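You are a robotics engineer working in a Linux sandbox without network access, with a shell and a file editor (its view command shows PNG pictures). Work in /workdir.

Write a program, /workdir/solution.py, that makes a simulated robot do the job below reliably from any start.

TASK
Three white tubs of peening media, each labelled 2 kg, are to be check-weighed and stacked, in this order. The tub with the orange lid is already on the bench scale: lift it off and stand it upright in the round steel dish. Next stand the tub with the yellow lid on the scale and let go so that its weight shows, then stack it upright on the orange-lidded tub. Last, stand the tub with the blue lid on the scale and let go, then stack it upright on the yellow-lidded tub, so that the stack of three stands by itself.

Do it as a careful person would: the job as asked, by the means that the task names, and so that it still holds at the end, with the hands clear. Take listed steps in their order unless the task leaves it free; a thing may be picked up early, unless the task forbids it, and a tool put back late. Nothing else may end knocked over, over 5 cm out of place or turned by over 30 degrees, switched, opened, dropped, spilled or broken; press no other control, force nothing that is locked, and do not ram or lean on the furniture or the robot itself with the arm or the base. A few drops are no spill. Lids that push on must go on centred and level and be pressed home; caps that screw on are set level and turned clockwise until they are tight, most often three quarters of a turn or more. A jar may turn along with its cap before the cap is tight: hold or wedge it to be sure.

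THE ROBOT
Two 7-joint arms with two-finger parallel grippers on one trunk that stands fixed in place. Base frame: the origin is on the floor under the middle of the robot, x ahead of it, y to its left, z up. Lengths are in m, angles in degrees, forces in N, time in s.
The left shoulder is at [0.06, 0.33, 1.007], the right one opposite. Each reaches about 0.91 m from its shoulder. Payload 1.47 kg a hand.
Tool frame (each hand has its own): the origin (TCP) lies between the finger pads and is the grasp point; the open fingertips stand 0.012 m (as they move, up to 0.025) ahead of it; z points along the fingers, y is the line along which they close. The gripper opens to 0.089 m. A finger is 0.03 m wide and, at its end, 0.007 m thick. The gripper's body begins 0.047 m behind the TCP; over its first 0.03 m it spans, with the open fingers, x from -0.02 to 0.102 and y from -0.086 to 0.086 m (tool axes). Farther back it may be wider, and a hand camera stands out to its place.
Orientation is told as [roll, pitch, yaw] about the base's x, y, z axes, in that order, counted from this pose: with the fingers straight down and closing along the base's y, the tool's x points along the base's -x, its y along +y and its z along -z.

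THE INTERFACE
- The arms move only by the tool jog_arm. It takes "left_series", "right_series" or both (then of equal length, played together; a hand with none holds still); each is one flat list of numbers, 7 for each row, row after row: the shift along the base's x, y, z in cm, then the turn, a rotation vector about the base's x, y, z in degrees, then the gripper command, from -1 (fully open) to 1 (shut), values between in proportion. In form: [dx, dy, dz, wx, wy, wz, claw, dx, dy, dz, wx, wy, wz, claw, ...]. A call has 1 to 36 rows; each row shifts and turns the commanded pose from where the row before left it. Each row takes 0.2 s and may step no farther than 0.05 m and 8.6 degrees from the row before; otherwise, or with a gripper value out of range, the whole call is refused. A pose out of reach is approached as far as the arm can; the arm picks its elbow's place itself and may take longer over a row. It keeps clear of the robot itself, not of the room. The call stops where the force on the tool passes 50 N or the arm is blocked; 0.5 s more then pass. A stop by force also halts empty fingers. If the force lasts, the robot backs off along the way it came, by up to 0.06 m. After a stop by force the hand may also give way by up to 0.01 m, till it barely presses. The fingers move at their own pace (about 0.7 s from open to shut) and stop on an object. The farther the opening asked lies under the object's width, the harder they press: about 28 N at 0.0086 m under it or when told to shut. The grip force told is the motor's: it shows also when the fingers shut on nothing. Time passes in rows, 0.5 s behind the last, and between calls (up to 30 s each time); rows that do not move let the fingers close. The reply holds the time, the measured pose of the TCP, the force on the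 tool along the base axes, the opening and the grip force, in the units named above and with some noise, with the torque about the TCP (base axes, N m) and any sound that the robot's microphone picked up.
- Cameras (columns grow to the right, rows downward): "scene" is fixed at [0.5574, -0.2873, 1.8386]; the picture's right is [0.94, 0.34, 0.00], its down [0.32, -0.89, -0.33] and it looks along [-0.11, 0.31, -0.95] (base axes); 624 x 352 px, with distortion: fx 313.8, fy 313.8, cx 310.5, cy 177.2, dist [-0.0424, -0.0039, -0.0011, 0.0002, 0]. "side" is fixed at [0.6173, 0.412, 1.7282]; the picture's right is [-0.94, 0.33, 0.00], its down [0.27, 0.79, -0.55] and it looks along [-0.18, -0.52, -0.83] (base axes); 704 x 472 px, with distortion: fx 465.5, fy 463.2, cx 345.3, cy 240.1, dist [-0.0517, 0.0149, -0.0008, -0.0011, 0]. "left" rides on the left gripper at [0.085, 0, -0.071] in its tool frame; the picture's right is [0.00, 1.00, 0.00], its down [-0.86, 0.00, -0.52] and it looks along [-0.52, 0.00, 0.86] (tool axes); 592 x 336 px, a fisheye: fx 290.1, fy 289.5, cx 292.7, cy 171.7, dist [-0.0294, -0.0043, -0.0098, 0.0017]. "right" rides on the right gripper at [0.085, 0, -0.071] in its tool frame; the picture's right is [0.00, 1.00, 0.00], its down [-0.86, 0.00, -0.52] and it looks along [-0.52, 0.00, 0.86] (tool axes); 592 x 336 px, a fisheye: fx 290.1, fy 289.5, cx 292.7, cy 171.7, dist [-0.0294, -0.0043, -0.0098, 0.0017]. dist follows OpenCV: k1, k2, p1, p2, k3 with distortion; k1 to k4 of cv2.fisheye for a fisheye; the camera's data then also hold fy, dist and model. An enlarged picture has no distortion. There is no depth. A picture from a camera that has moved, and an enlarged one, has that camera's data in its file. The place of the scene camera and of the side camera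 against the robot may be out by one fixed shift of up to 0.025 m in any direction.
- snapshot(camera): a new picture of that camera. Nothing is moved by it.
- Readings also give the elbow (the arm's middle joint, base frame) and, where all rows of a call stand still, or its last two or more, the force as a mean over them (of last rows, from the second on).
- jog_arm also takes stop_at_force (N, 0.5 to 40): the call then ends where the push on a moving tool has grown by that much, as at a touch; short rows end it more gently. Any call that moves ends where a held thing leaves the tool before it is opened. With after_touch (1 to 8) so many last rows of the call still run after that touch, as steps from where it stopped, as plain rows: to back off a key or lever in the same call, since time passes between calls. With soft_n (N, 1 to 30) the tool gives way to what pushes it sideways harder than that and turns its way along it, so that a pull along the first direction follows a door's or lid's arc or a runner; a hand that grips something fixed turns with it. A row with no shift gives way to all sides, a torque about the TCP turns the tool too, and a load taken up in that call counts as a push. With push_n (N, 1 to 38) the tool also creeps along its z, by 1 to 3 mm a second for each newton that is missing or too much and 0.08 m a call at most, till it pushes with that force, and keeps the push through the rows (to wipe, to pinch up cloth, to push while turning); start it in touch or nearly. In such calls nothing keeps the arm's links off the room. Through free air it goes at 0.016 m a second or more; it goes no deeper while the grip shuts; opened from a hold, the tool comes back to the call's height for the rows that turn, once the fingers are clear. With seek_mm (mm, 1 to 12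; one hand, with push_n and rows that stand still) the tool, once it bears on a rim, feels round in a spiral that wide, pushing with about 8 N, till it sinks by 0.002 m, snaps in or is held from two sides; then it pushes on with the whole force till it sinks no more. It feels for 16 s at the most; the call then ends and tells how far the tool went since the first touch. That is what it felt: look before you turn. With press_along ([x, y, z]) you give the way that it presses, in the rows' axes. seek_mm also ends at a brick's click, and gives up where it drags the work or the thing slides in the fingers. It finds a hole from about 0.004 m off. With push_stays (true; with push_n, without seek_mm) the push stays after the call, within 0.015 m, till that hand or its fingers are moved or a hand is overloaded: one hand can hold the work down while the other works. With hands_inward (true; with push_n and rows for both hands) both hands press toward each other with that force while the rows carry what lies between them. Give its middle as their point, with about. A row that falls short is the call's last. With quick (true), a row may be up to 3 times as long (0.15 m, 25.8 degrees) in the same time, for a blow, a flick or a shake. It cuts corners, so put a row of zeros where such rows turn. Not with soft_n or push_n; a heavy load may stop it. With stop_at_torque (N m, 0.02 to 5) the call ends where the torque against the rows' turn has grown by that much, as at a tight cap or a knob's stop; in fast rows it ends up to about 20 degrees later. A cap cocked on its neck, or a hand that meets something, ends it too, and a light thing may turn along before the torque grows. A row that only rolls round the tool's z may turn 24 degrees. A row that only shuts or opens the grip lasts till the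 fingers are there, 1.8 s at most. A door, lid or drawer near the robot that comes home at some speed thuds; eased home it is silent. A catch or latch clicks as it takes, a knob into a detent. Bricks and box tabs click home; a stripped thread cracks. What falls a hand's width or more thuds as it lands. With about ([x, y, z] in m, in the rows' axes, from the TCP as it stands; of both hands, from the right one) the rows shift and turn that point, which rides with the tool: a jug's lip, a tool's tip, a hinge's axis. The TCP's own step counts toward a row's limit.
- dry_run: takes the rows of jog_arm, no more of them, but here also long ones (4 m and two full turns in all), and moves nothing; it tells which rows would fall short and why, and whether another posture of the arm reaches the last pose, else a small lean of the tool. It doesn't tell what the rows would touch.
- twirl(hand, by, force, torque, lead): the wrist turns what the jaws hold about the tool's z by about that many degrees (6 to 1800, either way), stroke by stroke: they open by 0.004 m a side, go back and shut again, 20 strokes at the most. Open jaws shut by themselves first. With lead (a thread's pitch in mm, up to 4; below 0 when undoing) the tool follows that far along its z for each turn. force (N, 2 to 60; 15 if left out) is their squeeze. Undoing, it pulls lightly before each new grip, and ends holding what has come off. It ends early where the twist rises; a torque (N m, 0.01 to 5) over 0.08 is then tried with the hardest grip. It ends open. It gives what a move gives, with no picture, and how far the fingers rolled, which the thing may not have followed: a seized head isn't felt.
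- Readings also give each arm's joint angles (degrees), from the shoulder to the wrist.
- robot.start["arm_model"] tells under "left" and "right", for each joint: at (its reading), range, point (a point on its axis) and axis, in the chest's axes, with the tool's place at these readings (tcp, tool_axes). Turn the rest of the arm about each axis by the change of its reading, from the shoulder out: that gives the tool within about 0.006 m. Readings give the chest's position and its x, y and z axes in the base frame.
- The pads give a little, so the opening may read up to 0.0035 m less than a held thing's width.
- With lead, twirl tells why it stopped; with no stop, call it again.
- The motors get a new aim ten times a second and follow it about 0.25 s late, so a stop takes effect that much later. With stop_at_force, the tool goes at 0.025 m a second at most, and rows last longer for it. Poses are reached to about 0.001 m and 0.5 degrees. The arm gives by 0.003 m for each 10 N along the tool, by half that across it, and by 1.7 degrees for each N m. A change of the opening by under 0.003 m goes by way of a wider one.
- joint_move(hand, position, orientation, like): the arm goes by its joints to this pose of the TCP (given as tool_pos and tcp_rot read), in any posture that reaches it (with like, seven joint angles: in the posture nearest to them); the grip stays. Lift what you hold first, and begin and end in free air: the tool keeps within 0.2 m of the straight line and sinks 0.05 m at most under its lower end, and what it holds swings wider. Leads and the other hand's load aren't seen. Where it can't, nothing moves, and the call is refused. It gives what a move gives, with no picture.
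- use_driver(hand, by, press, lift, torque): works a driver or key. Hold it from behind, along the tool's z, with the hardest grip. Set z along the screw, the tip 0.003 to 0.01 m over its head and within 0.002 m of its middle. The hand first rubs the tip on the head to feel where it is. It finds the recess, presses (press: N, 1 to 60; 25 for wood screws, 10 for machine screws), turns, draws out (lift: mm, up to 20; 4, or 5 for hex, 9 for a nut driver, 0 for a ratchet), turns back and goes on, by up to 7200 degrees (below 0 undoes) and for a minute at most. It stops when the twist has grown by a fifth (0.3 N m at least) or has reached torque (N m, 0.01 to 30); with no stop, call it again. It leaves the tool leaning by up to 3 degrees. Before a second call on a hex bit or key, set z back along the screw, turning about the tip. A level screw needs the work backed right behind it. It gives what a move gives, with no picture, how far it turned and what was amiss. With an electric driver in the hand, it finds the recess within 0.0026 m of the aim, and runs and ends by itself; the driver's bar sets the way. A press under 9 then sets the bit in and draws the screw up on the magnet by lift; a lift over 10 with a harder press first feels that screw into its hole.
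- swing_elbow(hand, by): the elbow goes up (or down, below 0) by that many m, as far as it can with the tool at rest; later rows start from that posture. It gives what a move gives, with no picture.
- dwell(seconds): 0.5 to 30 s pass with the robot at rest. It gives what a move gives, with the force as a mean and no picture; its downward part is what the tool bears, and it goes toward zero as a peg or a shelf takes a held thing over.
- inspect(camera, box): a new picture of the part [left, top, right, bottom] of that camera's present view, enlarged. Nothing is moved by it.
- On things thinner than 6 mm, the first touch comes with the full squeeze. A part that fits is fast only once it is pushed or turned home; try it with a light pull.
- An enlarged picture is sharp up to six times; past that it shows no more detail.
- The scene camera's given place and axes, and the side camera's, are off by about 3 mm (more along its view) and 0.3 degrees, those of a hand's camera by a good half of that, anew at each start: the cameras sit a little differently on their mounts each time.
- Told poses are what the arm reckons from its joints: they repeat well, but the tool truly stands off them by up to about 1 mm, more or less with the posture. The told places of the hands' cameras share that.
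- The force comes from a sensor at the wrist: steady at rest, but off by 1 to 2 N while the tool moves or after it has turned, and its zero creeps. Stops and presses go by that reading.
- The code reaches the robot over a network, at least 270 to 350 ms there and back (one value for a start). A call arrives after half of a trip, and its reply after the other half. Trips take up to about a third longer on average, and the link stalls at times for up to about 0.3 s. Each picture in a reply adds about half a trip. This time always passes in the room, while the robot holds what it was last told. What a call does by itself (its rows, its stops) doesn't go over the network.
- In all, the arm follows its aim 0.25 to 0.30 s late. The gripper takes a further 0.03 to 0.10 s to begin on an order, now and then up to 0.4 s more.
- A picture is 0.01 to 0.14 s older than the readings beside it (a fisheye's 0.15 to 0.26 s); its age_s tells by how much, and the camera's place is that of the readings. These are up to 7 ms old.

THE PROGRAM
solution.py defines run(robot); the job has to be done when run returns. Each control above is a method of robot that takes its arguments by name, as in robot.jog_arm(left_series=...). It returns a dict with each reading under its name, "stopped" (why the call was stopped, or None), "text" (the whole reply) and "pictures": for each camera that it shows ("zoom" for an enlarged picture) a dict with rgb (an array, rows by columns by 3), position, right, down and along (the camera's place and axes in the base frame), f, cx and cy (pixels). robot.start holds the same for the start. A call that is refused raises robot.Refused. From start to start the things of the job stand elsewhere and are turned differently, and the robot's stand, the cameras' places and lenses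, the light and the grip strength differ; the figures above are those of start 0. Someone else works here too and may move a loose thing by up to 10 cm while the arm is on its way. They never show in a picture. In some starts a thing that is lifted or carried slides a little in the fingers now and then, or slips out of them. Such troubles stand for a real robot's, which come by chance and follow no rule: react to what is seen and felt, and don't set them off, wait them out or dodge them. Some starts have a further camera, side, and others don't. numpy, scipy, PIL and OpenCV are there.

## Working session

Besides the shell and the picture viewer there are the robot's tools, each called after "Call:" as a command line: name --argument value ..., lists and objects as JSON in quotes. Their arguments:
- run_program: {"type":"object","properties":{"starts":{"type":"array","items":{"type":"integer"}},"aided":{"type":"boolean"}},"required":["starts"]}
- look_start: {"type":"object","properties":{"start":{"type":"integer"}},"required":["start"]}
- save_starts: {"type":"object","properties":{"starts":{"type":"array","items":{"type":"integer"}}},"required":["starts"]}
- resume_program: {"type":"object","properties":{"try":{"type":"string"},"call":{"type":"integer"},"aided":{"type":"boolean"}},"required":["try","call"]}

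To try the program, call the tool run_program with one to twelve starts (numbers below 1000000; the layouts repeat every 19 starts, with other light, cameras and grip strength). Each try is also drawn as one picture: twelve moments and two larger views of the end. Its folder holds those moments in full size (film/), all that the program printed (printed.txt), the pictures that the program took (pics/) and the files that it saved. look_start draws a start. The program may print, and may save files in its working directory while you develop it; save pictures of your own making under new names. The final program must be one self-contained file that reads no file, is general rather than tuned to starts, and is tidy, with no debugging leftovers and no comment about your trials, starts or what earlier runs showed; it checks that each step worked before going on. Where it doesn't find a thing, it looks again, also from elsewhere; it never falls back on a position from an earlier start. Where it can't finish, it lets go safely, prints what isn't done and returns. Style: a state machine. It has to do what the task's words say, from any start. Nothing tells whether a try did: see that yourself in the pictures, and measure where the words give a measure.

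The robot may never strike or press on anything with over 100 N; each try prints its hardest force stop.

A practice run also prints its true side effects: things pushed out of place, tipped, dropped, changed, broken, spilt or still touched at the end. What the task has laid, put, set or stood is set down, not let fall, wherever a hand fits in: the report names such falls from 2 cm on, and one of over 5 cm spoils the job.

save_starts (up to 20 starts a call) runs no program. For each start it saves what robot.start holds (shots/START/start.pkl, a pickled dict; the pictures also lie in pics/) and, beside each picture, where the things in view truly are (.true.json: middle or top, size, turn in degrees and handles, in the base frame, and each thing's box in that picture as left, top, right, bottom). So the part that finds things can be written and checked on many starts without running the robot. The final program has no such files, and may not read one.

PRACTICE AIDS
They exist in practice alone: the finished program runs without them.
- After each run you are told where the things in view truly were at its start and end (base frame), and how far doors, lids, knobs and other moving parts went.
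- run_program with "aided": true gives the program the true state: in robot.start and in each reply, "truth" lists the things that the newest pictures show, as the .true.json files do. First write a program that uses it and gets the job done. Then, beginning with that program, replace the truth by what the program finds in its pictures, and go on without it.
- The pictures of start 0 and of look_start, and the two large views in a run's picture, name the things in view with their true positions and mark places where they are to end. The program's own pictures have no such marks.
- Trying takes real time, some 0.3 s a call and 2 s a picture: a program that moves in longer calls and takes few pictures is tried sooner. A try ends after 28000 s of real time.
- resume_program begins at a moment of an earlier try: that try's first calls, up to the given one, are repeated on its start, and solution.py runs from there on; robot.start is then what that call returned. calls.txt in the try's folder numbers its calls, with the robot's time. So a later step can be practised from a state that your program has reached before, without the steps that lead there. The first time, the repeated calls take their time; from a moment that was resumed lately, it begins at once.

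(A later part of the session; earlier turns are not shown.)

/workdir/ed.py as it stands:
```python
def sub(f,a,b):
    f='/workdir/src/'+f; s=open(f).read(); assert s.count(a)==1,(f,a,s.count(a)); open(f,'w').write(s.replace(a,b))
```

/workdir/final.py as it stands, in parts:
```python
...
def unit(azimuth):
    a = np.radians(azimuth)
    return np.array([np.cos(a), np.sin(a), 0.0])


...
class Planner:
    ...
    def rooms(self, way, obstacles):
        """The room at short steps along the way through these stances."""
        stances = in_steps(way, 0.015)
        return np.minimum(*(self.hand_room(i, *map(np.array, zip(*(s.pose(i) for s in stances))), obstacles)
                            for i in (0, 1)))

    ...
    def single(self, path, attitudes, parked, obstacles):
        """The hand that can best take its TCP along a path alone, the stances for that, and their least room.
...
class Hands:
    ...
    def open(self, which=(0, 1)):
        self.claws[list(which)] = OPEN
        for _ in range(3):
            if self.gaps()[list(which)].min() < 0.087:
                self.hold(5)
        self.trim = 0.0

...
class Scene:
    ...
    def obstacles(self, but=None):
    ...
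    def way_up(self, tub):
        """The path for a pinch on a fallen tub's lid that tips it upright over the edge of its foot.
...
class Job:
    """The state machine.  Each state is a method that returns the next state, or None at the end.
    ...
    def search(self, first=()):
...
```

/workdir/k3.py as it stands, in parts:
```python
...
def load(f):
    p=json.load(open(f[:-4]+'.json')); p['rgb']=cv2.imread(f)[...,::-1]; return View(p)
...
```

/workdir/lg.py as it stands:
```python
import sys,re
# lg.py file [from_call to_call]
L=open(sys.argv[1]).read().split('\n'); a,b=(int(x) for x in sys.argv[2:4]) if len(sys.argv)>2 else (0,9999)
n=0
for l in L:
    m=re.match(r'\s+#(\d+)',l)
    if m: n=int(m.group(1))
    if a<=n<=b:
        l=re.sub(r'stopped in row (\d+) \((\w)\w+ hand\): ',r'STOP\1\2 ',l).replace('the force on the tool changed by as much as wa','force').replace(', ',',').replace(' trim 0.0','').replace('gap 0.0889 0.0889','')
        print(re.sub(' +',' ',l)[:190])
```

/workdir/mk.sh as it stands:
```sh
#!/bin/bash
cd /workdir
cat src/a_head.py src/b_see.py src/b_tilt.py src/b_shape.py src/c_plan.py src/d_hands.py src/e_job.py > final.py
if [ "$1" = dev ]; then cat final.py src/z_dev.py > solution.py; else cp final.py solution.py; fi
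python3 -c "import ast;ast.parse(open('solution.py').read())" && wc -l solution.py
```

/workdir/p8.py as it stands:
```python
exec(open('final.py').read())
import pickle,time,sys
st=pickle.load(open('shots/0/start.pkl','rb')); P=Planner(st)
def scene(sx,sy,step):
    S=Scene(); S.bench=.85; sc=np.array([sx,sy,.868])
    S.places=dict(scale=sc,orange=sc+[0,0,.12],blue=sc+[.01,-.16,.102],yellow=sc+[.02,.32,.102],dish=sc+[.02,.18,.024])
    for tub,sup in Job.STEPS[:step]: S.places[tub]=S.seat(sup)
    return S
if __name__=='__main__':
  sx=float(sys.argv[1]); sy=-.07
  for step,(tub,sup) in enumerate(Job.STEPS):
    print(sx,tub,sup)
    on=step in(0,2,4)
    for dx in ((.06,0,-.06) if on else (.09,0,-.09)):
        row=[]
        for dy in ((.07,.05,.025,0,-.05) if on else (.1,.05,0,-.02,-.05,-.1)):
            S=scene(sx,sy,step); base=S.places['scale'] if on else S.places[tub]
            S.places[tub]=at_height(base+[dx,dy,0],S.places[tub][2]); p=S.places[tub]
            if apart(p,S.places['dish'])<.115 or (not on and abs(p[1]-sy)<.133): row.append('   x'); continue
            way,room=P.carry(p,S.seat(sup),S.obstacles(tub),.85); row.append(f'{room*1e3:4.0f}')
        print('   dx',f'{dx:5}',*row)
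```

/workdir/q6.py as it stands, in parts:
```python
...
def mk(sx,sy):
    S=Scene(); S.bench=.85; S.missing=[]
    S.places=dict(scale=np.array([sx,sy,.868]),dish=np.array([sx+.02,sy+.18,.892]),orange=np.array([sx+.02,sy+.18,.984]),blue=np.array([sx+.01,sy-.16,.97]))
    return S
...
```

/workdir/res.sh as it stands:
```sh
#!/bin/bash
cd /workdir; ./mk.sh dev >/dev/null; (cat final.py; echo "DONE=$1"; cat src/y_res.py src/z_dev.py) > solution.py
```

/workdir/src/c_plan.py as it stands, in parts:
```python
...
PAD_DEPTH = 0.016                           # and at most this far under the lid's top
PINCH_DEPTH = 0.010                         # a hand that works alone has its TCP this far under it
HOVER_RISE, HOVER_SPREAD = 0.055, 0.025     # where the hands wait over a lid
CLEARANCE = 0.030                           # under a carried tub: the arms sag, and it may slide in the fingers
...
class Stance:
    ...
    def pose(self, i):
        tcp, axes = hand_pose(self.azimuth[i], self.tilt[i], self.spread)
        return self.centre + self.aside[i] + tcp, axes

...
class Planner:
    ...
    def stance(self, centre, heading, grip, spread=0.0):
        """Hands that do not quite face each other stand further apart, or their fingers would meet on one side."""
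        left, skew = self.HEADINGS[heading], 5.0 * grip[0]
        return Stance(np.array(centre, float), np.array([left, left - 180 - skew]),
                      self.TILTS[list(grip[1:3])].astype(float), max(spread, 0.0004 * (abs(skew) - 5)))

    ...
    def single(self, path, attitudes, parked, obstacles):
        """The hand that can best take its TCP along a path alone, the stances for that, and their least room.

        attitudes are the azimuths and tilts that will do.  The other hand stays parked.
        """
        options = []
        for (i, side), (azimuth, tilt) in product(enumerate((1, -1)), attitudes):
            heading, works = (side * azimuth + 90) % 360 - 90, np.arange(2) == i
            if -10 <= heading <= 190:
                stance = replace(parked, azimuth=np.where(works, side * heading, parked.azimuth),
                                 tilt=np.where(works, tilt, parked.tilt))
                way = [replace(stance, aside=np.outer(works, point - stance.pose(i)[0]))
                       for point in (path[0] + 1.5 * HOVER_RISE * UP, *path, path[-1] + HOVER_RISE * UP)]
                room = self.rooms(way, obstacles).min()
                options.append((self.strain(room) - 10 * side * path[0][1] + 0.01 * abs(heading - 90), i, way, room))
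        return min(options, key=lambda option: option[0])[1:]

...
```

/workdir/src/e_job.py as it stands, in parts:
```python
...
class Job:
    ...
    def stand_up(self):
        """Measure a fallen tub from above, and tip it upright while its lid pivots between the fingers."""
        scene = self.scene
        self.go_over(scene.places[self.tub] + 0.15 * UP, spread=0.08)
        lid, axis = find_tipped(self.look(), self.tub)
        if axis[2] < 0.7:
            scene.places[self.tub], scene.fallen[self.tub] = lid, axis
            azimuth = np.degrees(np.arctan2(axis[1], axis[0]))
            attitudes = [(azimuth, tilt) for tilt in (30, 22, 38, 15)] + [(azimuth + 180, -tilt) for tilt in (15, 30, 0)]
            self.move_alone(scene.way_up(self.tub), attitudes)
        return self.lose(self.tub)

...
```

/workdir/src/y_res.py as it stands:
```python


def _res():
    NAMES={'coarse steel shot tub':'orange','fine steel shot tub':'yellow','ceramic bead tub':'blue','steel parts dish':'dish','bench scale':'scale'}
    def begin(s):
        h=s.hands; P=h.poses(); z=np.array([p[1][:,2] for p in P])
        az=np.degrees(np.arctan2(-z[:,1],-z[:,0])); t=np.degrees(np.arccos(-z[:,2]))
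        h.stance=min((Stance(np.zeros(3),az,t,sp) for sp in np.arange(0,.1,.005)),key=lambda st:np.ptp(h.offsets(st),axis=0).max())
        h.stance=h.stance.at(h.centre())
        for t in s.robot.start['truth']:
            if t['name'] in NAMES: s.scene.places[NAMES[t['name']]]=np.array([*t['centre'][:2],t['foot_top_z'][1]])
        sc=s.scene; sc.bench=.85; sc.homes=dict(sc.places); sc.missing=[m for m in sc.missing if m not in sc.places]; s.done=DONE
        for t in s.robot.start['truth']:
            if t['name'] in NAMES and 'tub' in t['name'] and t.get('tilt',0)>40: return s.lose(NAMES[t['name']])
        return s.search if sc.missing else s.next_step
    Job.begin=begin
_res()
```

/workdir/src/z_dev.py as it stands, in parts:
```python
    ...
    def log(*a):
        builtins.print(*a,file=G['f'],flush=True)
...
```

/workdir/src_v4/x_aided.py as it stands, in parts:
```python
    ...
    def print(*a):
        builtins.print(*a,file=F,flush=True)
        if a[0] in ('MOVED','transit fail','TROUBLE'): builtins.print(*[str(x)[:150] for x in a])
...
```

```bash
cd /workdir && cat runs/048_start57/log.txt | cut -c1-200; cat q6.py; cat q7.py
```

```text
begin None None done 0
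   sees orange [644, -54, 970] err [0, 0, 0]
   sees dish [657, 88, 925] err [0, 0, 0]
   sees yellow [650, 200, 970] err [0, 0, 0]
   sees scale [630, -120, 868] err [0, 0, 0]
   sees blue [640, -280, 970] err [0, 0, 0]
search None None done 0
    #1 t=110.6 tcp[624, -54, 1135] F[[0.0, -0.2, 0.2], [0.2, 0.4, -0.4]] gap 0.0888 0.0888 trim 0.0   
   sees orange [671, -2, 914] err [27, 52, -56]
next_step None None done 0
stand_up orange None done 0
    #4 t=120.6 tcp[672, -2, 1049] F[[0.2, -0.2, 0.1], [0.3, 0.3, -0.1]] gap 0.0888 0.0888 trim 0.0   
let_go_safely orange None done 0
    #7 t=131.1 tcp[671, -2, 1104] F[[-0.1, -0.2, 0.1], [0.2, 0.6, -0.3]] gap 0.0888 0.0888 trim 0.0   
    #8 t=136.6 tcp[382, 0, 1256] F[[-0.0, -0.2, 0.2], [0.0, 0.5, -0.2]] gap 0.0888 0.0888 trim 0.0   
import sys,pickle,numpy as np
exec(open('final.py').read())
np.set_printoptions(precision=3,suppress=True)
st=pickle.load(open('shots/0/start.pkl','rb')); P=Planner(st); print(P.arms[0])
def mk(sx,sy):
    S=Scene(); S.bench=.85; S.missing=[]
    S.places=dict(scale=np.array([sx,sy,.868]),dish=np.array([sx+.02,sy+.18,.892]),orange=np.array([sx+.02,sy+.18,.984]),blue=np.array([sx+.01,sy-.16,.97]))
    return S
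if __name__=='__main__':
    S=mk(.63,-.07); S.places['yellow']=np.array([.638,-.023,.915]); S.fallen['yellow']=unit(67)
    path=S.way_up('yellow'); print(np.array(path)[[0,5,6,11]])
    for att in [(67,t) for t in (0,15,30,45)]+[(247,t) for t in (0,-15,-30)]:
        i,way,room=P.single(path,[att],Job.PARKED,S.obstacles('yellow'))
        print(att,i,round(room*1e3),(P.rooms(way,[])*1e3).round()[::3],(P.rooms(way,S.obstacles('yellow'))*1e3).round()[::3])
exec(open('q6.py').read().split("if __name__")[0])
rng=np.random.default_rng(0); R=[]
while len(R)<200:
    sx,sy=rng.choice([.53,.58,.63]),rng.choice([-.07,-.12]); S=mk(sx,sy); tub=rng.choice(['yellow','blue'])
    if tub=='blue': S.places['yellow']=S.places['orange']+[0,0,.12]
    c=np.array([sx+rng.uniform(-.07,.08),sy+rng.uniform(-.25,.4),0]); az=rng.uniform(0,360); a=unit(az)
    G=set().union(*(S.grounds(c+k*a,.03,tub) for k in(-.03,0,.03)))
    if max(G)>.872 or min(o.distance(at_height(c+k*a,.88)) for o in S.obstacles(tub) for k in(-.03,.04))<.05: continue
    S.places[tub]=at_height(c+.06*a,max(G)+.048); S.fallen[tub]=a; path=S.way_up(tub)
    att=[(az,t) for t in (30,22,38,15)]+[(az+180,-t) for t in (15,30,0)]
    i,way,room=P.single(path,att,Job.PARKED,S.obstacles(tub)); R.append((room,az,*S.places[tub][:2],i,way[0].tilt[i],min(P.rooms(way,[])),min(P.rooms(way[1:-1],[]))))
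R=np.array(R); print((R[:,0]>0).mean(),(R[:,0]>-.01).mean()); print(R[R[:,0]<-.01].round(3)[:25])
```

View /workdir/runs/048_start57/film.png

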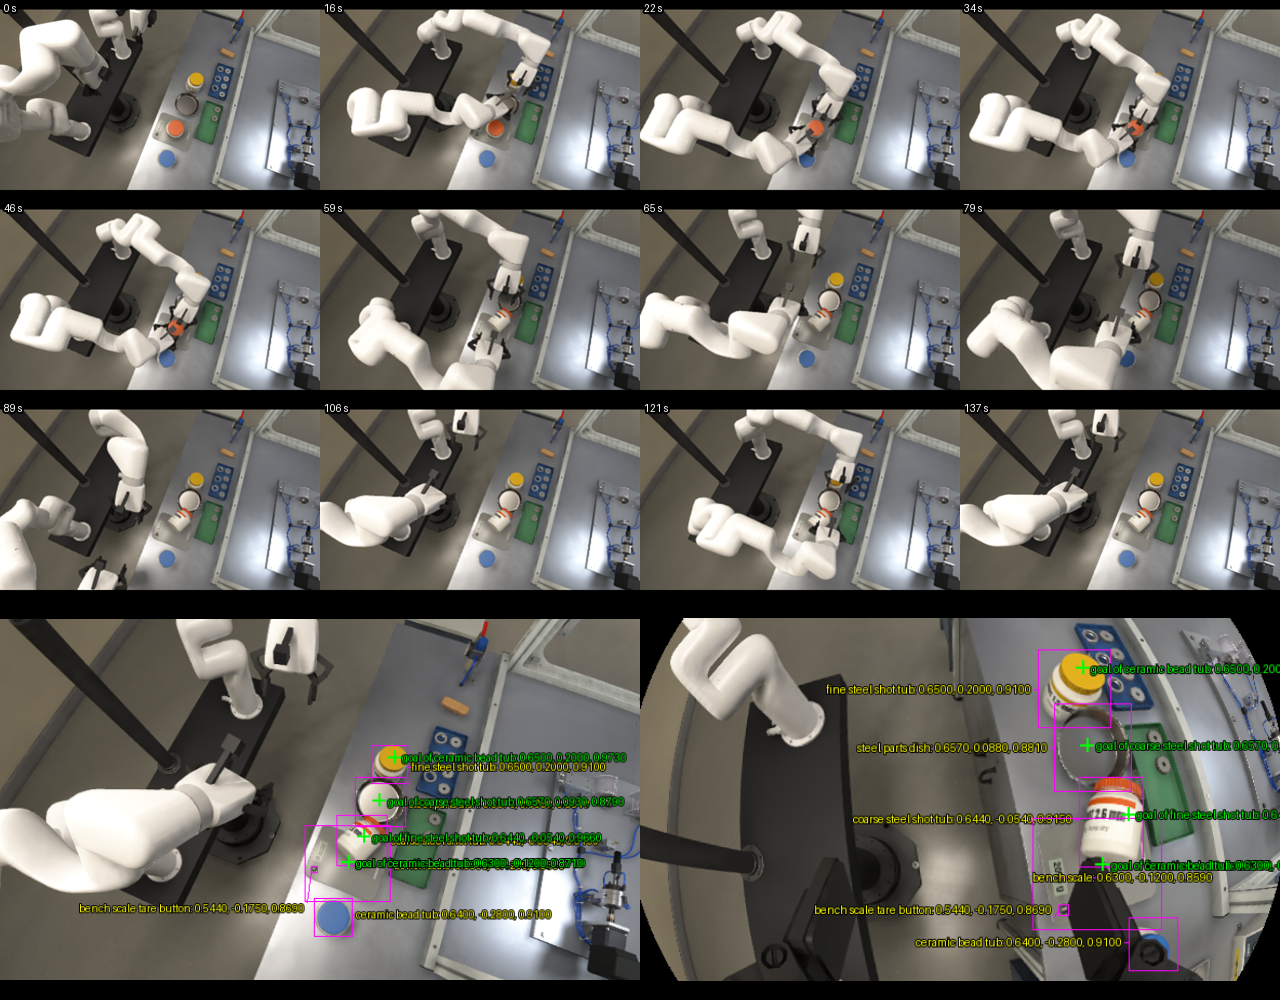

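```bash
cd /workdir && cat > q8.py <<'E'
exec(open('q6.py').read().split("if __name__")[0])
S=mk(.63,-.12); S.places['dish']=np.array([.657,.088,.892]); S.places['yellow']=np.array([.65,.2,.97])
S.places['orange']=np.array([.671,-.002,.914]); S.fallen['orange']=unit(63); az=63
path=S.way_up('orange'); print(np.array(path)[[0,5,6,10]])
for att in [(az,t) for t in (30,22,38,15)]+[(az+180,-t) for t in (15,30,0)]:
    i,way,room=P.single(path,[att],Job.PARKED,S.obstacles('orange'))
    print(att,i,round(room*1e3),'reach',round(P.rooms(way,[]).min()*1e3),[round(P.rooms(way,[o]).min()*1e3) for o in S.obstacles('orange')])
E
python3 q8.py
```

```text
{'shoulder': array([0.06 , 0.33 , 1.007]), 'upper': np.float64(0.29767730850704766), 'fore': np.float64(0.3511681221295578), 'crank': np.float64(0.2225506539436707), 'behind': np.float64(0.2467821000000001), 'offset': np.float64(0.07594338540774322)}
[[ 0.666 -0.011  0.914]
 [ 0.646 -0.052  0.979]
 [ 0.637 -0.068  0.985]
 [ 0.603 -0.135  0.978]]
(63, 30) 0 -23 reach -23 [-23, -23, -23, -23, -23, -23]
(63, 22) 0 -31 reach -31 [-31, -31, -31, -31, -31, -31]
(63, 38) 0 -17 reach -17 [-17, -17, -17, -17, -17, -17]
(63, 15) 0 -38 reach -38 [-38, -38, -38, -38, -38, -38]
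(243, -15) 1 -67 reach -67 [-67, -67, -67, -67, -67, -67]
(243, -30) 1 -117 reach -117 [-117, -117, -117, -117, -117, -117]
(243, 0) 1 -13 reach -13 [-13, -13, -13, -13, -13, -13]
```

```bash
cd /workdir && cat ed.py && python3 - <<'E'
from ed import sub
sub('c_plan.py','''PINCH_DEPTH = 0.010                         # a hand that works alone has its TCP this far under it
''','''PINCH_DEPTH = 0.010                         # a hand that works alone pinches this far under it,
PINCH_AHEAD = 0.005                         # and this far ahead of its TCP
''')
sub('c_plan.py','''The hand that can best take its TCP along a path alone''','''The hand that can best take its pinch along a path alone''')
sub('c_plan.py','''                way = [replace(stance, aside=np.outer(works, point - stance.pose(i)[0]))
''','''                tcp, axes = stance.pose(i)
                way = [replace(stance, aside=np.outer(works, point - tcp - PINCH_AHEAD * axes[:, 2]))
''')
sub('e_job.py','''            attitudes = [(azimuth, tilt) for tilt in (30, 22, 38, 15)] + [(azimuth + 180, -tilt) for tilt in (15, 30, 0)]
''','''            attitudes = [*product([azimuth], (30, 22, 38, 15)), *product([azimuth + 180], (-15, -30, 0, 10))]
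''')
sub('y_res.py',"sc=s.scene; sc.bench=.85;","sc=s.scene; sc.places['dish'][2]=.892; sc.bench=.85;")
E
./mk.sh >/dev/null; sed -i 's/for t in (15,30,0)/for t in (15,30,0,-10)/' q7.py q8.py; python3 q8.py; python3 q7.py | head -30
```

```text
def sub(f,a,b):
    f='/workdir/src/'+f; s=open(f).read(); assert s.count(a)==1,(f,a,s.count(a)); open(f,'w').write(s.replace(a,b))
{'shoulder': array([0.06 , 0.33 , 1.007]), 'upper': np.float64(0.29767730850704766), 'fore': np.float64(0.3511681221295578), 'crank': np.float64(0.2225506539436707), 'behind': np.float64(0.2467821000000001), 'offset': np.float64(0.07594338540774322)}
[[ 0.666 -0.011  0.914]
 [ 0.646 -0.052  0.979]
 [ 0.637 -0.068  0.985]
 [ 0.603 -0.135  0.978]]
(63, 30) 0 -24 reach -24 [-24, -24, -24, -24, -24, -24]
(63, 22) 0 -32 reach -32 [-32, -32, -32, -32, -32, -32]
(63, 38) 0 -18 reach -18 [-18, -18, -18, -18, -18, -18]
(63, 15) 0 -40 reach -40 [-40, -40, -40, -40, -40, -40]
(243, -15) 1 -69 reach -69 [-69, -69, -69, -69, -69, -69]
(243, -30) 1 -120 reach -120 [-120, -120, -120, -120, -120, -120]
(243, 0) 1 -14 reach -14 [-14, -14, -14, -14, -14, -14]
(243, 10) 1 17 reach 23 [23, 23, 23, 23, 17, 23]
{'shoulder': array([0.06 , 0.33 , 1.007]), 'upper': np.float64(0.29767730850704766), 'fore': np.float64(0.3511681221295578), 'crank': np.float64(0.2225506539436707), 'behind': np.float64(0.2467821000000001), 'offset': np.float64(0.07594338540774322)}
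0.855 0.925
[[ -0.019 352.688   0.746  -0.052   1.     10.     -0.019   0.005]
 [ -0.014  72.781   0.592  -0.055   0.     15.     -0.01    0.01 ]
 [ -0.062 303.485   0.741  -0.092   1.     15.     -0.062  -0.061]
 [ -0.018 270.554   0.514   0.215   0.     10.      0.03    0.03 ]
 [ -0.012  27.187   0.691   0.235   0.     15.     -0.012  -0.008]
 [ -0.015 334.624   0.689  -0.266   1.     15.     -0.015   0.012]
 [ -0.018  62.578   0.528  -0.016   0.     15.      0.03    0.03 ]
 [ -0.022 308.366   0.712  -0.205   1.     15.     -0.022   0.004]
 [ -0.055 327.873   0.714  -0.113   1.     15.     -0.055  -0.03 ]
 [ -0.029  59.351   0.552  -0.069   0.     15.      0.025   0.03 ]
 [ -0.025 339.098   0.693  -0.219   1.     15.     -0.025  -0.001]
 [ -0.031 309.562   0.721  -0.206   1.     15.     -0.031  -0.005]
 [ -0.011  12.881   0.687   0.321   0.     15.     -0.011   0.014]
 [ -0.011 275.41    0.569   0.22    0.     10.      0.03    0.03 ]
 [ -0.011  98.875   0.687  -0.029   1.     10.     -0.011  -0.004]]
```

```bash
cd /workdir && ./res.sh 0
```

```text
(no output)
```

Call:
resume_program --try "032_start57" --call 53 --aided true

```text
start 57: the program ran to its end; ended at 320 s after 71 calls; force stops 0; side effects: none; picture: runs/049_start57/film.png
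truly, at the start (base frame, m): coarse steel shot tub middle [0.63, -0.12, 0.928], turned -90.0 degrees; steel parts dish middle [0.65, 0.06, 0.871], turned -90.0 degrees; fine steel shot tub middle [0.65, 0.2, 0.91], turned -90.0 degrees; bench scale middle [0.63, -0.12, 0.859], turned -90.0 degrees; ceramic bead tub middle [0.64, -0.28, 0.91], turned -90.0 degrees
truly, at the end (base frame, m): coarse steel shot tub middle [0.657, 0.094, 0.924], turned -95.0 degrees; steel parts dish middle [0.658, 0.079, 0.871], turned -99.0 degrees; fine steel shot tub middle [0.631, 0.202, 0.91], turned -90.0 degrees; bench scale middle [0.63, -0.12, 0.859], turned -90.0 degrees; ceramic bead tub middle [0.64, -0.28, 0.91], turned -90.0 degrees; bench scale tare button middle [0.544, -0.175, 0.869], slid to -0.0 (shut 0.0, open 0.002)
truly, parts that move: bench scale tare button slides from 0 (shut) to 2 (open) mm: -0 at the start, -0 to -0 on the way, -0 at the end
Stopped: the hands have no room to carry the yellow-lidded tub. Not done: stand the yellow-lidded tub on the scale; stand the yellow-lidded tub on the orange-lidded tub; stand the blue-lidded tub on the scale; stand the blue-lidded tub on the yellow-lidded tub.
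tries [2, 2, 0, 0, 0, 0] {} {'search': 2, 'stand_up': 1, 'make_room': 2} t 319.5
```

```bash
cd /workdir && python3 lg.py runs/049_start57/log.txt | cut -c1-170
```

```text
begin None None done 0
 sees orange [644,-54,970] err [0,0,0]
 sees dish [657,88,892] err [0,0,-33]
 sees yellow [650,200,970] err [0,0,0]
 sees scale [630,-120,868] err [0,0,0]
 sees blue [640,-280,970] err [0,0,0]
search None None done 0
 #1 t=110.4 tcp[624,-54,1135] F[[0.0,-0.2,0.3],[0.2,0.6,-0.3]] gap 0.0888 0.0888 
 sees orange [671,-2,914] err [27,52,-56]
next_step None None done 0
stand_up orange None done 0
 #4 t=123.2 tcp[671,-2,1050] F[[0.0,-0.2,0.1],[0.1,0.6,-0.1]] gap 0.0888 0.0888 
 #7 t=136.2 tcp[353,1,1256] F[[-0.0,-0.2,0.3],[0.2,0.4,-0.3]] gap 0.0888 0.0888 
 #8 t=143.2 tcp[509,129,1130] F[[-0.1,-0.2,0.3],[1.4,0.1,-0.9]] gap 0.0888 0.0888 
 #9 t=148.4 tcp[509,129,1088] F[[-0.1,0.0,-0.1],[-0.4,2.3,1.5]] gap 0.0888 0.0888 
 #10 t=150.7 tcp[509,130,1089] F[[0.1,-0.1,-0.1],[0.9,1.8,1.0]] gap 0.0888 0.082 true [644,-55,970] tilt 90 
 #11 t=156.1 tcp[498,105,1122] F[[0.0,0.0,0.3],[0.3,-1.4,-8.2]] gap 0.0888 0.0799 true [628,-95,1021] tilt 43 
 #12 t=161.6 tcp[481,67,1123] F[[0.2,-0.2,0.2],[1.6,2.0,5.8]] gap 0.0888 0.0799 true [606,-142,988] tilt 0 
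 #13 t=164.4 tcp[481,67,1123] F[[0.2,-0.2,0.2],[0.7,-1.9,-1.6]] gap 0.0888 0.0888 
 #14 t=167.4 tcp[480,64,1171] F[[0.4,0.1,0.1],[0.4,-2.4,-1.5]] gap 0.0888 0.0888 
 #15 t=173.6 tcp[352,0,1256] F[[0.3,-0.1,-0.0],[-1.2,-1.8,-1.2]] gap 0.0888 0.0888 
 sees orange [609,-138,988] err [3,4,0]
search orange None done 0
 #16 t=179.4 tcp[589,-138,1135] F[[0.4,-0.0,0.1],[-1.0,-1.8,-0.9]] gap 0.0888 0.0888 
 sees orange [607,-146,984] err [1,-4,-4]
next_step orange None done 0
check_goal orange dish done 0
 #19 t=185.8 tcp[655,89,1025] F[[0.2,0.0,-0.0],[-1.2,-2.1,-1.1]] gap 0.0888 0.0888 
 sees dish [658,90,892] err [1,2,-33]
approach orange dish done 0
 #22 t=192.5 tcp[605,-144,1025] F[[0.4,0.0,-0.3],[-1.0,-2.1,-1.0]] gap 0.0888 0.0888 
 #25 t=196.6 tcp[604,-144,1030] F[[0.3,-0.3,-0.0],[-1.1,-2.0,-1.0]] gap 0.0888 0.0888 
 sees orange [607,-145,989] err [1,-3,1]
grip orange dish done 0 [ 75. -110.] [40. 50.] 8
 #28 t=199.6 tcp[604,-144,1030] F[[0.4,-0.2,-0.1],[-1.3,-2.1,-1.0]] gap 0.0888 0.0888 
 #29 t=204.8 tcp[605,-143,976] F[[0.0,0.0,0.3],[0.6,-2.4,-1.4]] gap 0.0888 0.0888 
 #32 t=207.8 tcp[605,-144,976] F[[-1.3,2.0,2.1],[-1.0,1.6,2.4]] gap 0.0804 0.0797 true [607,-143,988] tilt 0 
lift orange dish done 0
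 #33 t=211.2 tcp[606,-145,984] F[[-0.3,0.0,-7.9],[0.2,0.1,-12.7]] gap 0.0804 0.0797 true [607,-143,997] tilt 1 
carry orange dish done 0
 #34 t=214.9 tcp[588,-87,1028] F[[-2.3,-0.7,-5.5],[2.0,0.8,-15.2]] gap 0.0804 0.0797 true [590,-85,1040] tilt 1 
 #35 t=216.5 tcp[588,-86,1028] F[[-1.2,-0.8,-8.8],[0.9,0.9,-11.8]] gap 0.0804 0.0797 trim 2.4 true [590,-84,1041] tilt 1 
carry orange dish done 0
 #36 t=219.2 tcp[611,-28,1027] F[[-1.5,-0.4,-11.1],[0.9,0.6,-9.5]] gap 0.0799 0.0797 trim 2.4 true [613,-25,1041] tilt 1 
carry orange dish done 0
 #39 t=224.3 tcp[657,89,1028] F[[-0.9,-0.4,-11.4],[0.7,0.5,-9.0]] gap 0.0799 0.0797 trim 2.4 true [658,92,1041] tilt 1 
lower orange dish done 0
 #42 t=227.4 tcp[656,91,1028] F[[-0.5,-0.2,-11.1],[0.3,0.3,-9.2]] gap 0.0799 0.0797 trim 2.4 true [657,93,1041] tilt 1 
 !! MOVED dish [657,88,925] [658,80,892] tilt 0
 #43 t=231.6 tcp[656,91,972] F[[-0.4,-0.7,-9.1],[0.4,0.2,-6.6]] gap 0.0799 0.0797 trim 2.4 true [657,93,985] tilt 1 
 #44 t=233.7 tcp[656,91,972] F[[-0.6,0.2,-2.8],[1.6,2.8,-2.2]] gap 0.0799 0.0797 trim 2.4 true [657,93,985] tilt 1 
 #45 t=235.7 tcp[656,91,972] F[[0.0,0.5,1.9],[1.3,2.8,-1.1]] gap 0.0799 0.0797 trim 2.4 true [657,93,985] tilt 0 
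release orange dish done 0
 #46 t=239.3 tcp[656,91,972] F[[0.2,0.2,-0.5],[0.0,0.5,-0.4]] gap 0.0888 0.0888 trim 2.4 
 #47 t=243.0 tcp[655,90,1019] F[[-0.0,0.2,-0.2],[-0.2,0.4,0.0]] gap 0.0888 0.0888 
 sees orange [657,91,986] err [0,-3,2]
verify orange dish done 0
 sees orange [658,91,986] err [1,-3,2]
next_step orange dish done 1
check_goal yellow scale done 1
 #50 t=250.2 tcp[628,-134,1030] F[[0.1,0.2,-0.2],[0.1,0.4,-0.2]] gap 0.0888 0.0888 
 sees scale [631,-123,869] err [1,-3,1]
approach yellow scale done 1
 #53 t=258.7 tcp[651,201,1011] F[[0.3,0.1,-0.2],[0.3,0.5,-0.1]] gap 0.0888 0.0888 
 sees yellow [651,198,972] err [1,-2,2]
make_room yellow scale done 1
 #56 t=267.0 tcp[353,0,1257] F[[0.2,0.0,-0.1],[0.2,0.4,-0.2]] gap 0.0888 0.0888 
 #57 t=272.1 tcp[502,-35,1154] F[[0.4,0.0,-0.2],[0.0,0.2,-0.0]] gap 0.0888 0.0888 
 #58 t=277.4 tcp[502,-35,1111] F[[0.2,0.1,-0.3],[-0.1,0.3,-0.4]] gap 0.0888 0.0888 
 #59 t=279.6 tcp[501,-35,1111] F[[-2.9,-0.0,0.8],[-0.0,-0.0,0.2]] gap 0.0812 0.0888 true [650,200,970] tilt 0 
 #60 t=282.9 tcp[492,-34,1111] F[[4.0,-1.3,0.3],[0.0,-0.2,0.3]] gap 0.0812 0.0888 true [631,202,970] tilt 0 
 #61 t=285.3 tcp[492,-34,1111] F[[0.0,-0.1,-0.0],[0.0,-0.5,0.5]] gap 0.0888 0.0888 
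 #62 t=288.4 tcp[491,-34,1166] F[[-0.2,-0.0,0.1],[-0.1,-0.5,0.3]] gap 0.0888 0.0888 
 #63 t=293.5 tcp[352,0,1256] F[[0.0,0.1,0.4],[-0.2,-0.5,0.6]] gap 0.0888 0.0888 
 sees yellow [630,200,972] err [-1,-2,2]
next_step yellow scale done 1
check_goal yellow scale done 1
 #64 t=302.4 tcp[629,-138,1030] F[[-0.1,0.0,0.3],[0.1,-0.1,0.3]] gap 0.0888 0.0888 
 sees scale [632,-123,869] err [2,-3,1]
approach yellow scale done 1
 #67 t=310.2 tcp[630,200,1012] F[[0.0,-0.1,0.1],[0.1,-0.1,0.2]] gap 0.0888 0.0888 
 sees yellow [632,200,971] err [1,-2,1]
make_room yellow scale done 1
let_go_safely yellow scale done 1
 #70 t=314.1 tcp[630,200,1067] F[[-0.2,0.2,0.3],[0.0,-0.1,0.1]] gap 0.0888 0.0888 
 #71 t=319.5 tcp[382,1,1256] F[[-0.2,0.1,0.6],[-0.1,-0.3,0.0]] gap 0.0888 0.0888 
```

View /workdir/runs/049_start57/film.png

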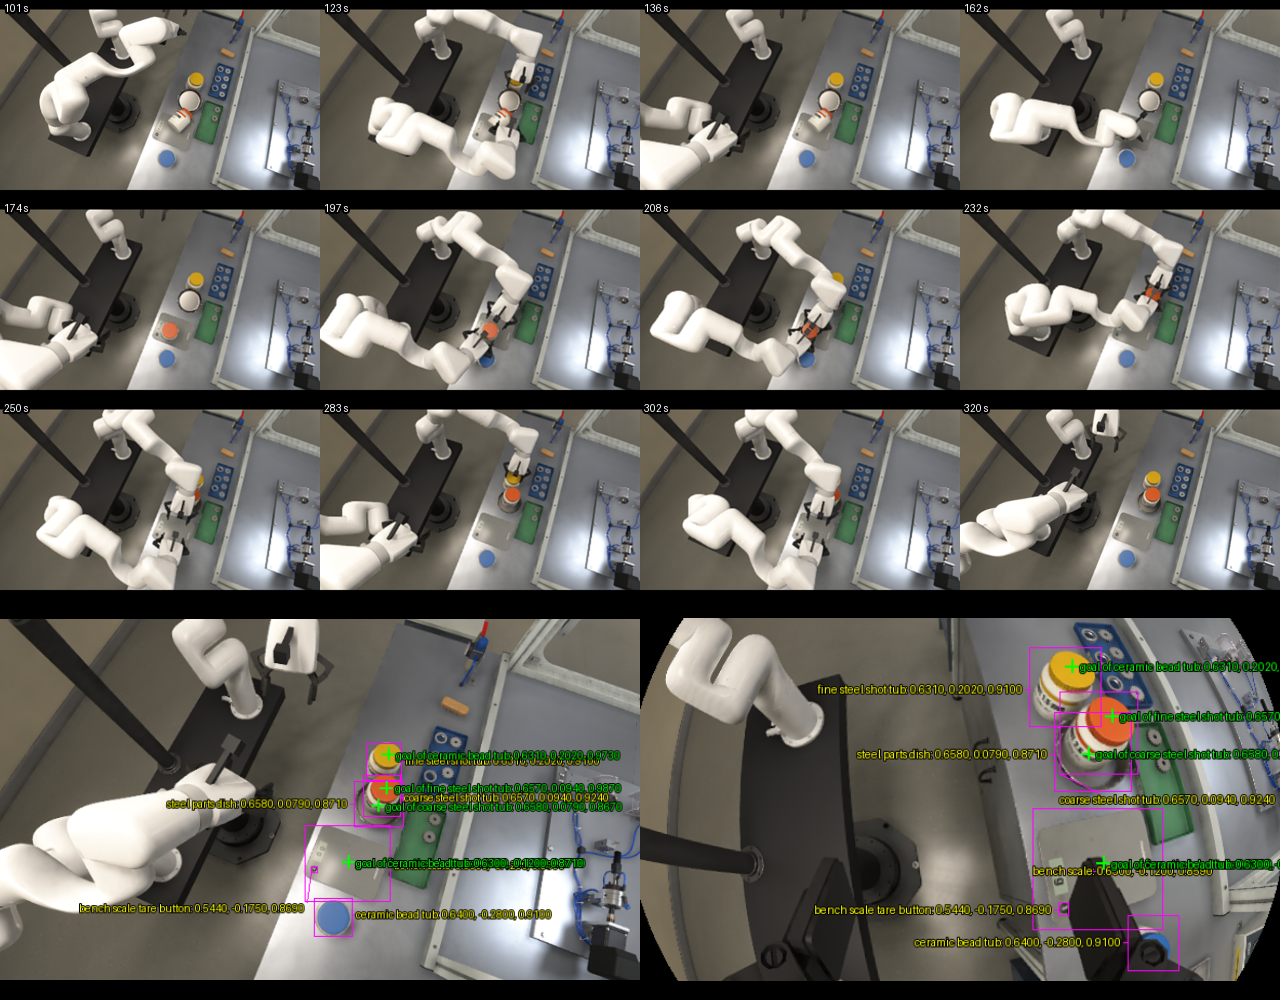

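```bash
cd /workdir && python3 - <<'E'
import re,glob,numpy as np
seen=set()
for f in sorted(glob.glob('runs/*/log.txt')):
    st=''
    for l in open(f):
        if l[0].isalpha(): st=l.strip()[:30]
        m=re.search(r'MOVED (\w+) (\[.*?\]) (\[.*?\]) tilt (\S+)',l)
        if m:
            a,b=np.array(eval(m.group(2))),np.array(eval(m.group(3)))
            if np.hypot(*(a-b)[:2])>22 and abs(a[2]-b[2])<4:
                k=(f.split('_')[1].split('/')[0],m.group(1),tuple(b))
                if k not in seen: seen.add(k); print(f[5:16],m.group(1),a,b-a,st)
E
cat p14.py
```

```text
015_start15 blue [ 590 -230  970] [-57 -80   0] grip blue scale done 3 [135. -
028_start41 yellow [550 250 970] [-81  57   0] grip yellow scale done 1 [  70
030_start37 yellow [600 250 970] [-87   7   0] grip yellow scale done 1 [  70
030_start39 blue [ 590 -280  970] [-92  11   0] approach blue scale done 3
030_start51 yellow [550 250 970] [50 33  0] grip yellow scale done 1 [  65
031_start46 yellow [550 250 970] [-59  77   0] grip yellow scale done 1 [  65
042_start46 yellow [550 250 970] [15 58  0] grip yellow scale done 1 [  60
042_start47 yellow [650 250 970] [43 36  0] approach yellow scale done 1
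exec(open('p8.py').read().split("if __name__")[0])
import time
np.set_printoptions(precision=3,suppress=True)
if len(sys.argv)>1: exec(sys.argv[1]); P=Planner(st)
def info(way,obs):
    full=[way[0].hover(),*way,way[-1].hover()]; ss=in_steps(full,.015); b=[]
    for i in (0,1):
        t,a=map(np.array,zip(*(s.pose(i) for s in ss))); b.append(P.bend(P.arms[i],t-P.arms[i]['behind']*a[:,:,2],a[:,:,2]).min())
    Planner.bend0=Planner.bend; Planner.bend=staticmethod(lambda arm,kn,al: np.full(len(kn),90.)); r=P.rooms(full,obs).min(); Planner.bend=staticmethod(Planner.bend0)
    return f'room {r*1e3:3.0f} bend {b[0]:3.0f} {b[1]:3.0f}'
if __name__=='__main__':
 for sx,sy in ((.53,-.07),(.53,-.12),(.58,-.07),(.58,-.12),(.63,-.07),(.63,-.12)):
  for step,(tub,sup) in enumerate(Job.STEPS):
    S=scene(sx,sy,step); t=time.time(); way,room=P.carry(S.places[tub],S.seat(sup),S.obstacles(tub),.85)
    print(sx,sy,tub[0],sup[0],info(way,S.obstacles(tub)),way[0].azimuth,way[-1].azimuth,way[0].tilt,len(way),round(time.time()-t,1))
```

```bash
cd /workdir && cat p8.py | head -30; cat p15.py | head -30; python3 - <<'E'
import json,glob
t=json.load(open(glob.glob('shots/0/*scene*.true.json')[0] if glob.glob('shots/0/*scene*.true.json') else glob.glob('shots/0/*/*scene*.true.json')[0]))
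for x in (t if isinstance(t,list) else t.get('things',t)): print({k:x[k] for k in x if k in('name','centre','size','foot_top_z')})
E
```

```text
exec(open('final.py').read())
import pickle,time,sys
st=pickle.load(open('shots/0/start.pkl','rb')); P=Planner(st)
def scene(sx,sy,step):
    S=Scene(); S.bench=.85; sc=np.array([sx,sy,.868])
    S.places=dict(scale=sc,orange=sc+[0,0,.12],blue=sc+[.01,-.16,.102],yellow=sc+[.02,.32,.102],dish=sc+[.02,.18,.024])
    for tub,sup in Job.STEPS[:step]: S.places[tub]=S.seat(sup)
    return S
if __name__=='__main__':
  sx=float(sys.argv[1]); sy=-.07
  for step,(tub,sup) in enumerate(Job.STEPS):
    print(sx,tub,sup)
    on=step in(0,2,4)
    for dx in ((.06,0,-.06) if on else (.09,0,-.09)):
        row=[]
        for dy in ((.07,.05,.025,0,-.05) if on else (.1,.05,0,-.02,-.05,-.1)):
            S=scene(sx,sy,step); base=S.places['scale'] if on else S.places[tub]
            S.places[tub]=at_height(base+[dx,dy,0],S.places[tub][2]); p=S.places[tub]
            if apart(p,S.places['dish'])<.115 or (not on and abs(p[1]-sy)<.133): row.append('   x'); continue
            way,room=P.carry(p,S.seat(sup),S.obstacles(tub),.85); row.append(f'{room*1e3:4.0f}')
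        print('   dx',f'{dx:5}',*row)
exec(open('p14.py').read().split("if __name__=='__main__'")[0])
for sx,sy in ((.53,-.07),(.53,-.12),(.58,-.07),(.58,-.12),(.63,-.07),(.63,-.12)):
  for step,(tub,sup) in enumerate(Job.STEPS):
    S=scene(sx,sy,step); out=[]
    for ms in (20,10,5,0):
        Planner.MOST_SKEW=ms; way,room=P.carry(S.places[tub],S.seat(sup),S.obstacles(tub),.85)
        out.append(f"{int(way[0].azimuth[0]-way[0].azimuth[1]-180):3d} "+info(way,S.obstacles(tub)).replace('room','r').replace('bend','b'))
    print(sx,sy,tub[0],sup[0],' | '.join(out))
{'name': 'coarse steel shot tub', 'centre': [0.63, -0.12, 0.928], 'size': [0.096, 0.096, 0.12], 'foot_top_z': [0.868, 0.988]}
{'name': 'steel parts dish', 'centre': [0.65, 0.06, 0.871], 'size': [0.15, 0.146, 0.042], 'foot_top_z': [0.85, 0.892]}
{'name': 'fine steel shot tub', 'centre': [0.65, 0.2, 0.91], 'size': [0.096, 0.096, 0.12], 'foot_top_z': [0.85, 0.97]}
{'name': 'bench scale', 'centre': [0.63, -0.12, 0.859], 'size': [0.17, 0.22, 0.018], 'foot_top_z': [0.85, 0.868]}
{'name': 'ceramic bead tub', 'centre': [0.64, -0.28, 0.91], 'size': [0.096, 0.096, 0.12], 'foot_top_z': [0.85, 0.97]}
```

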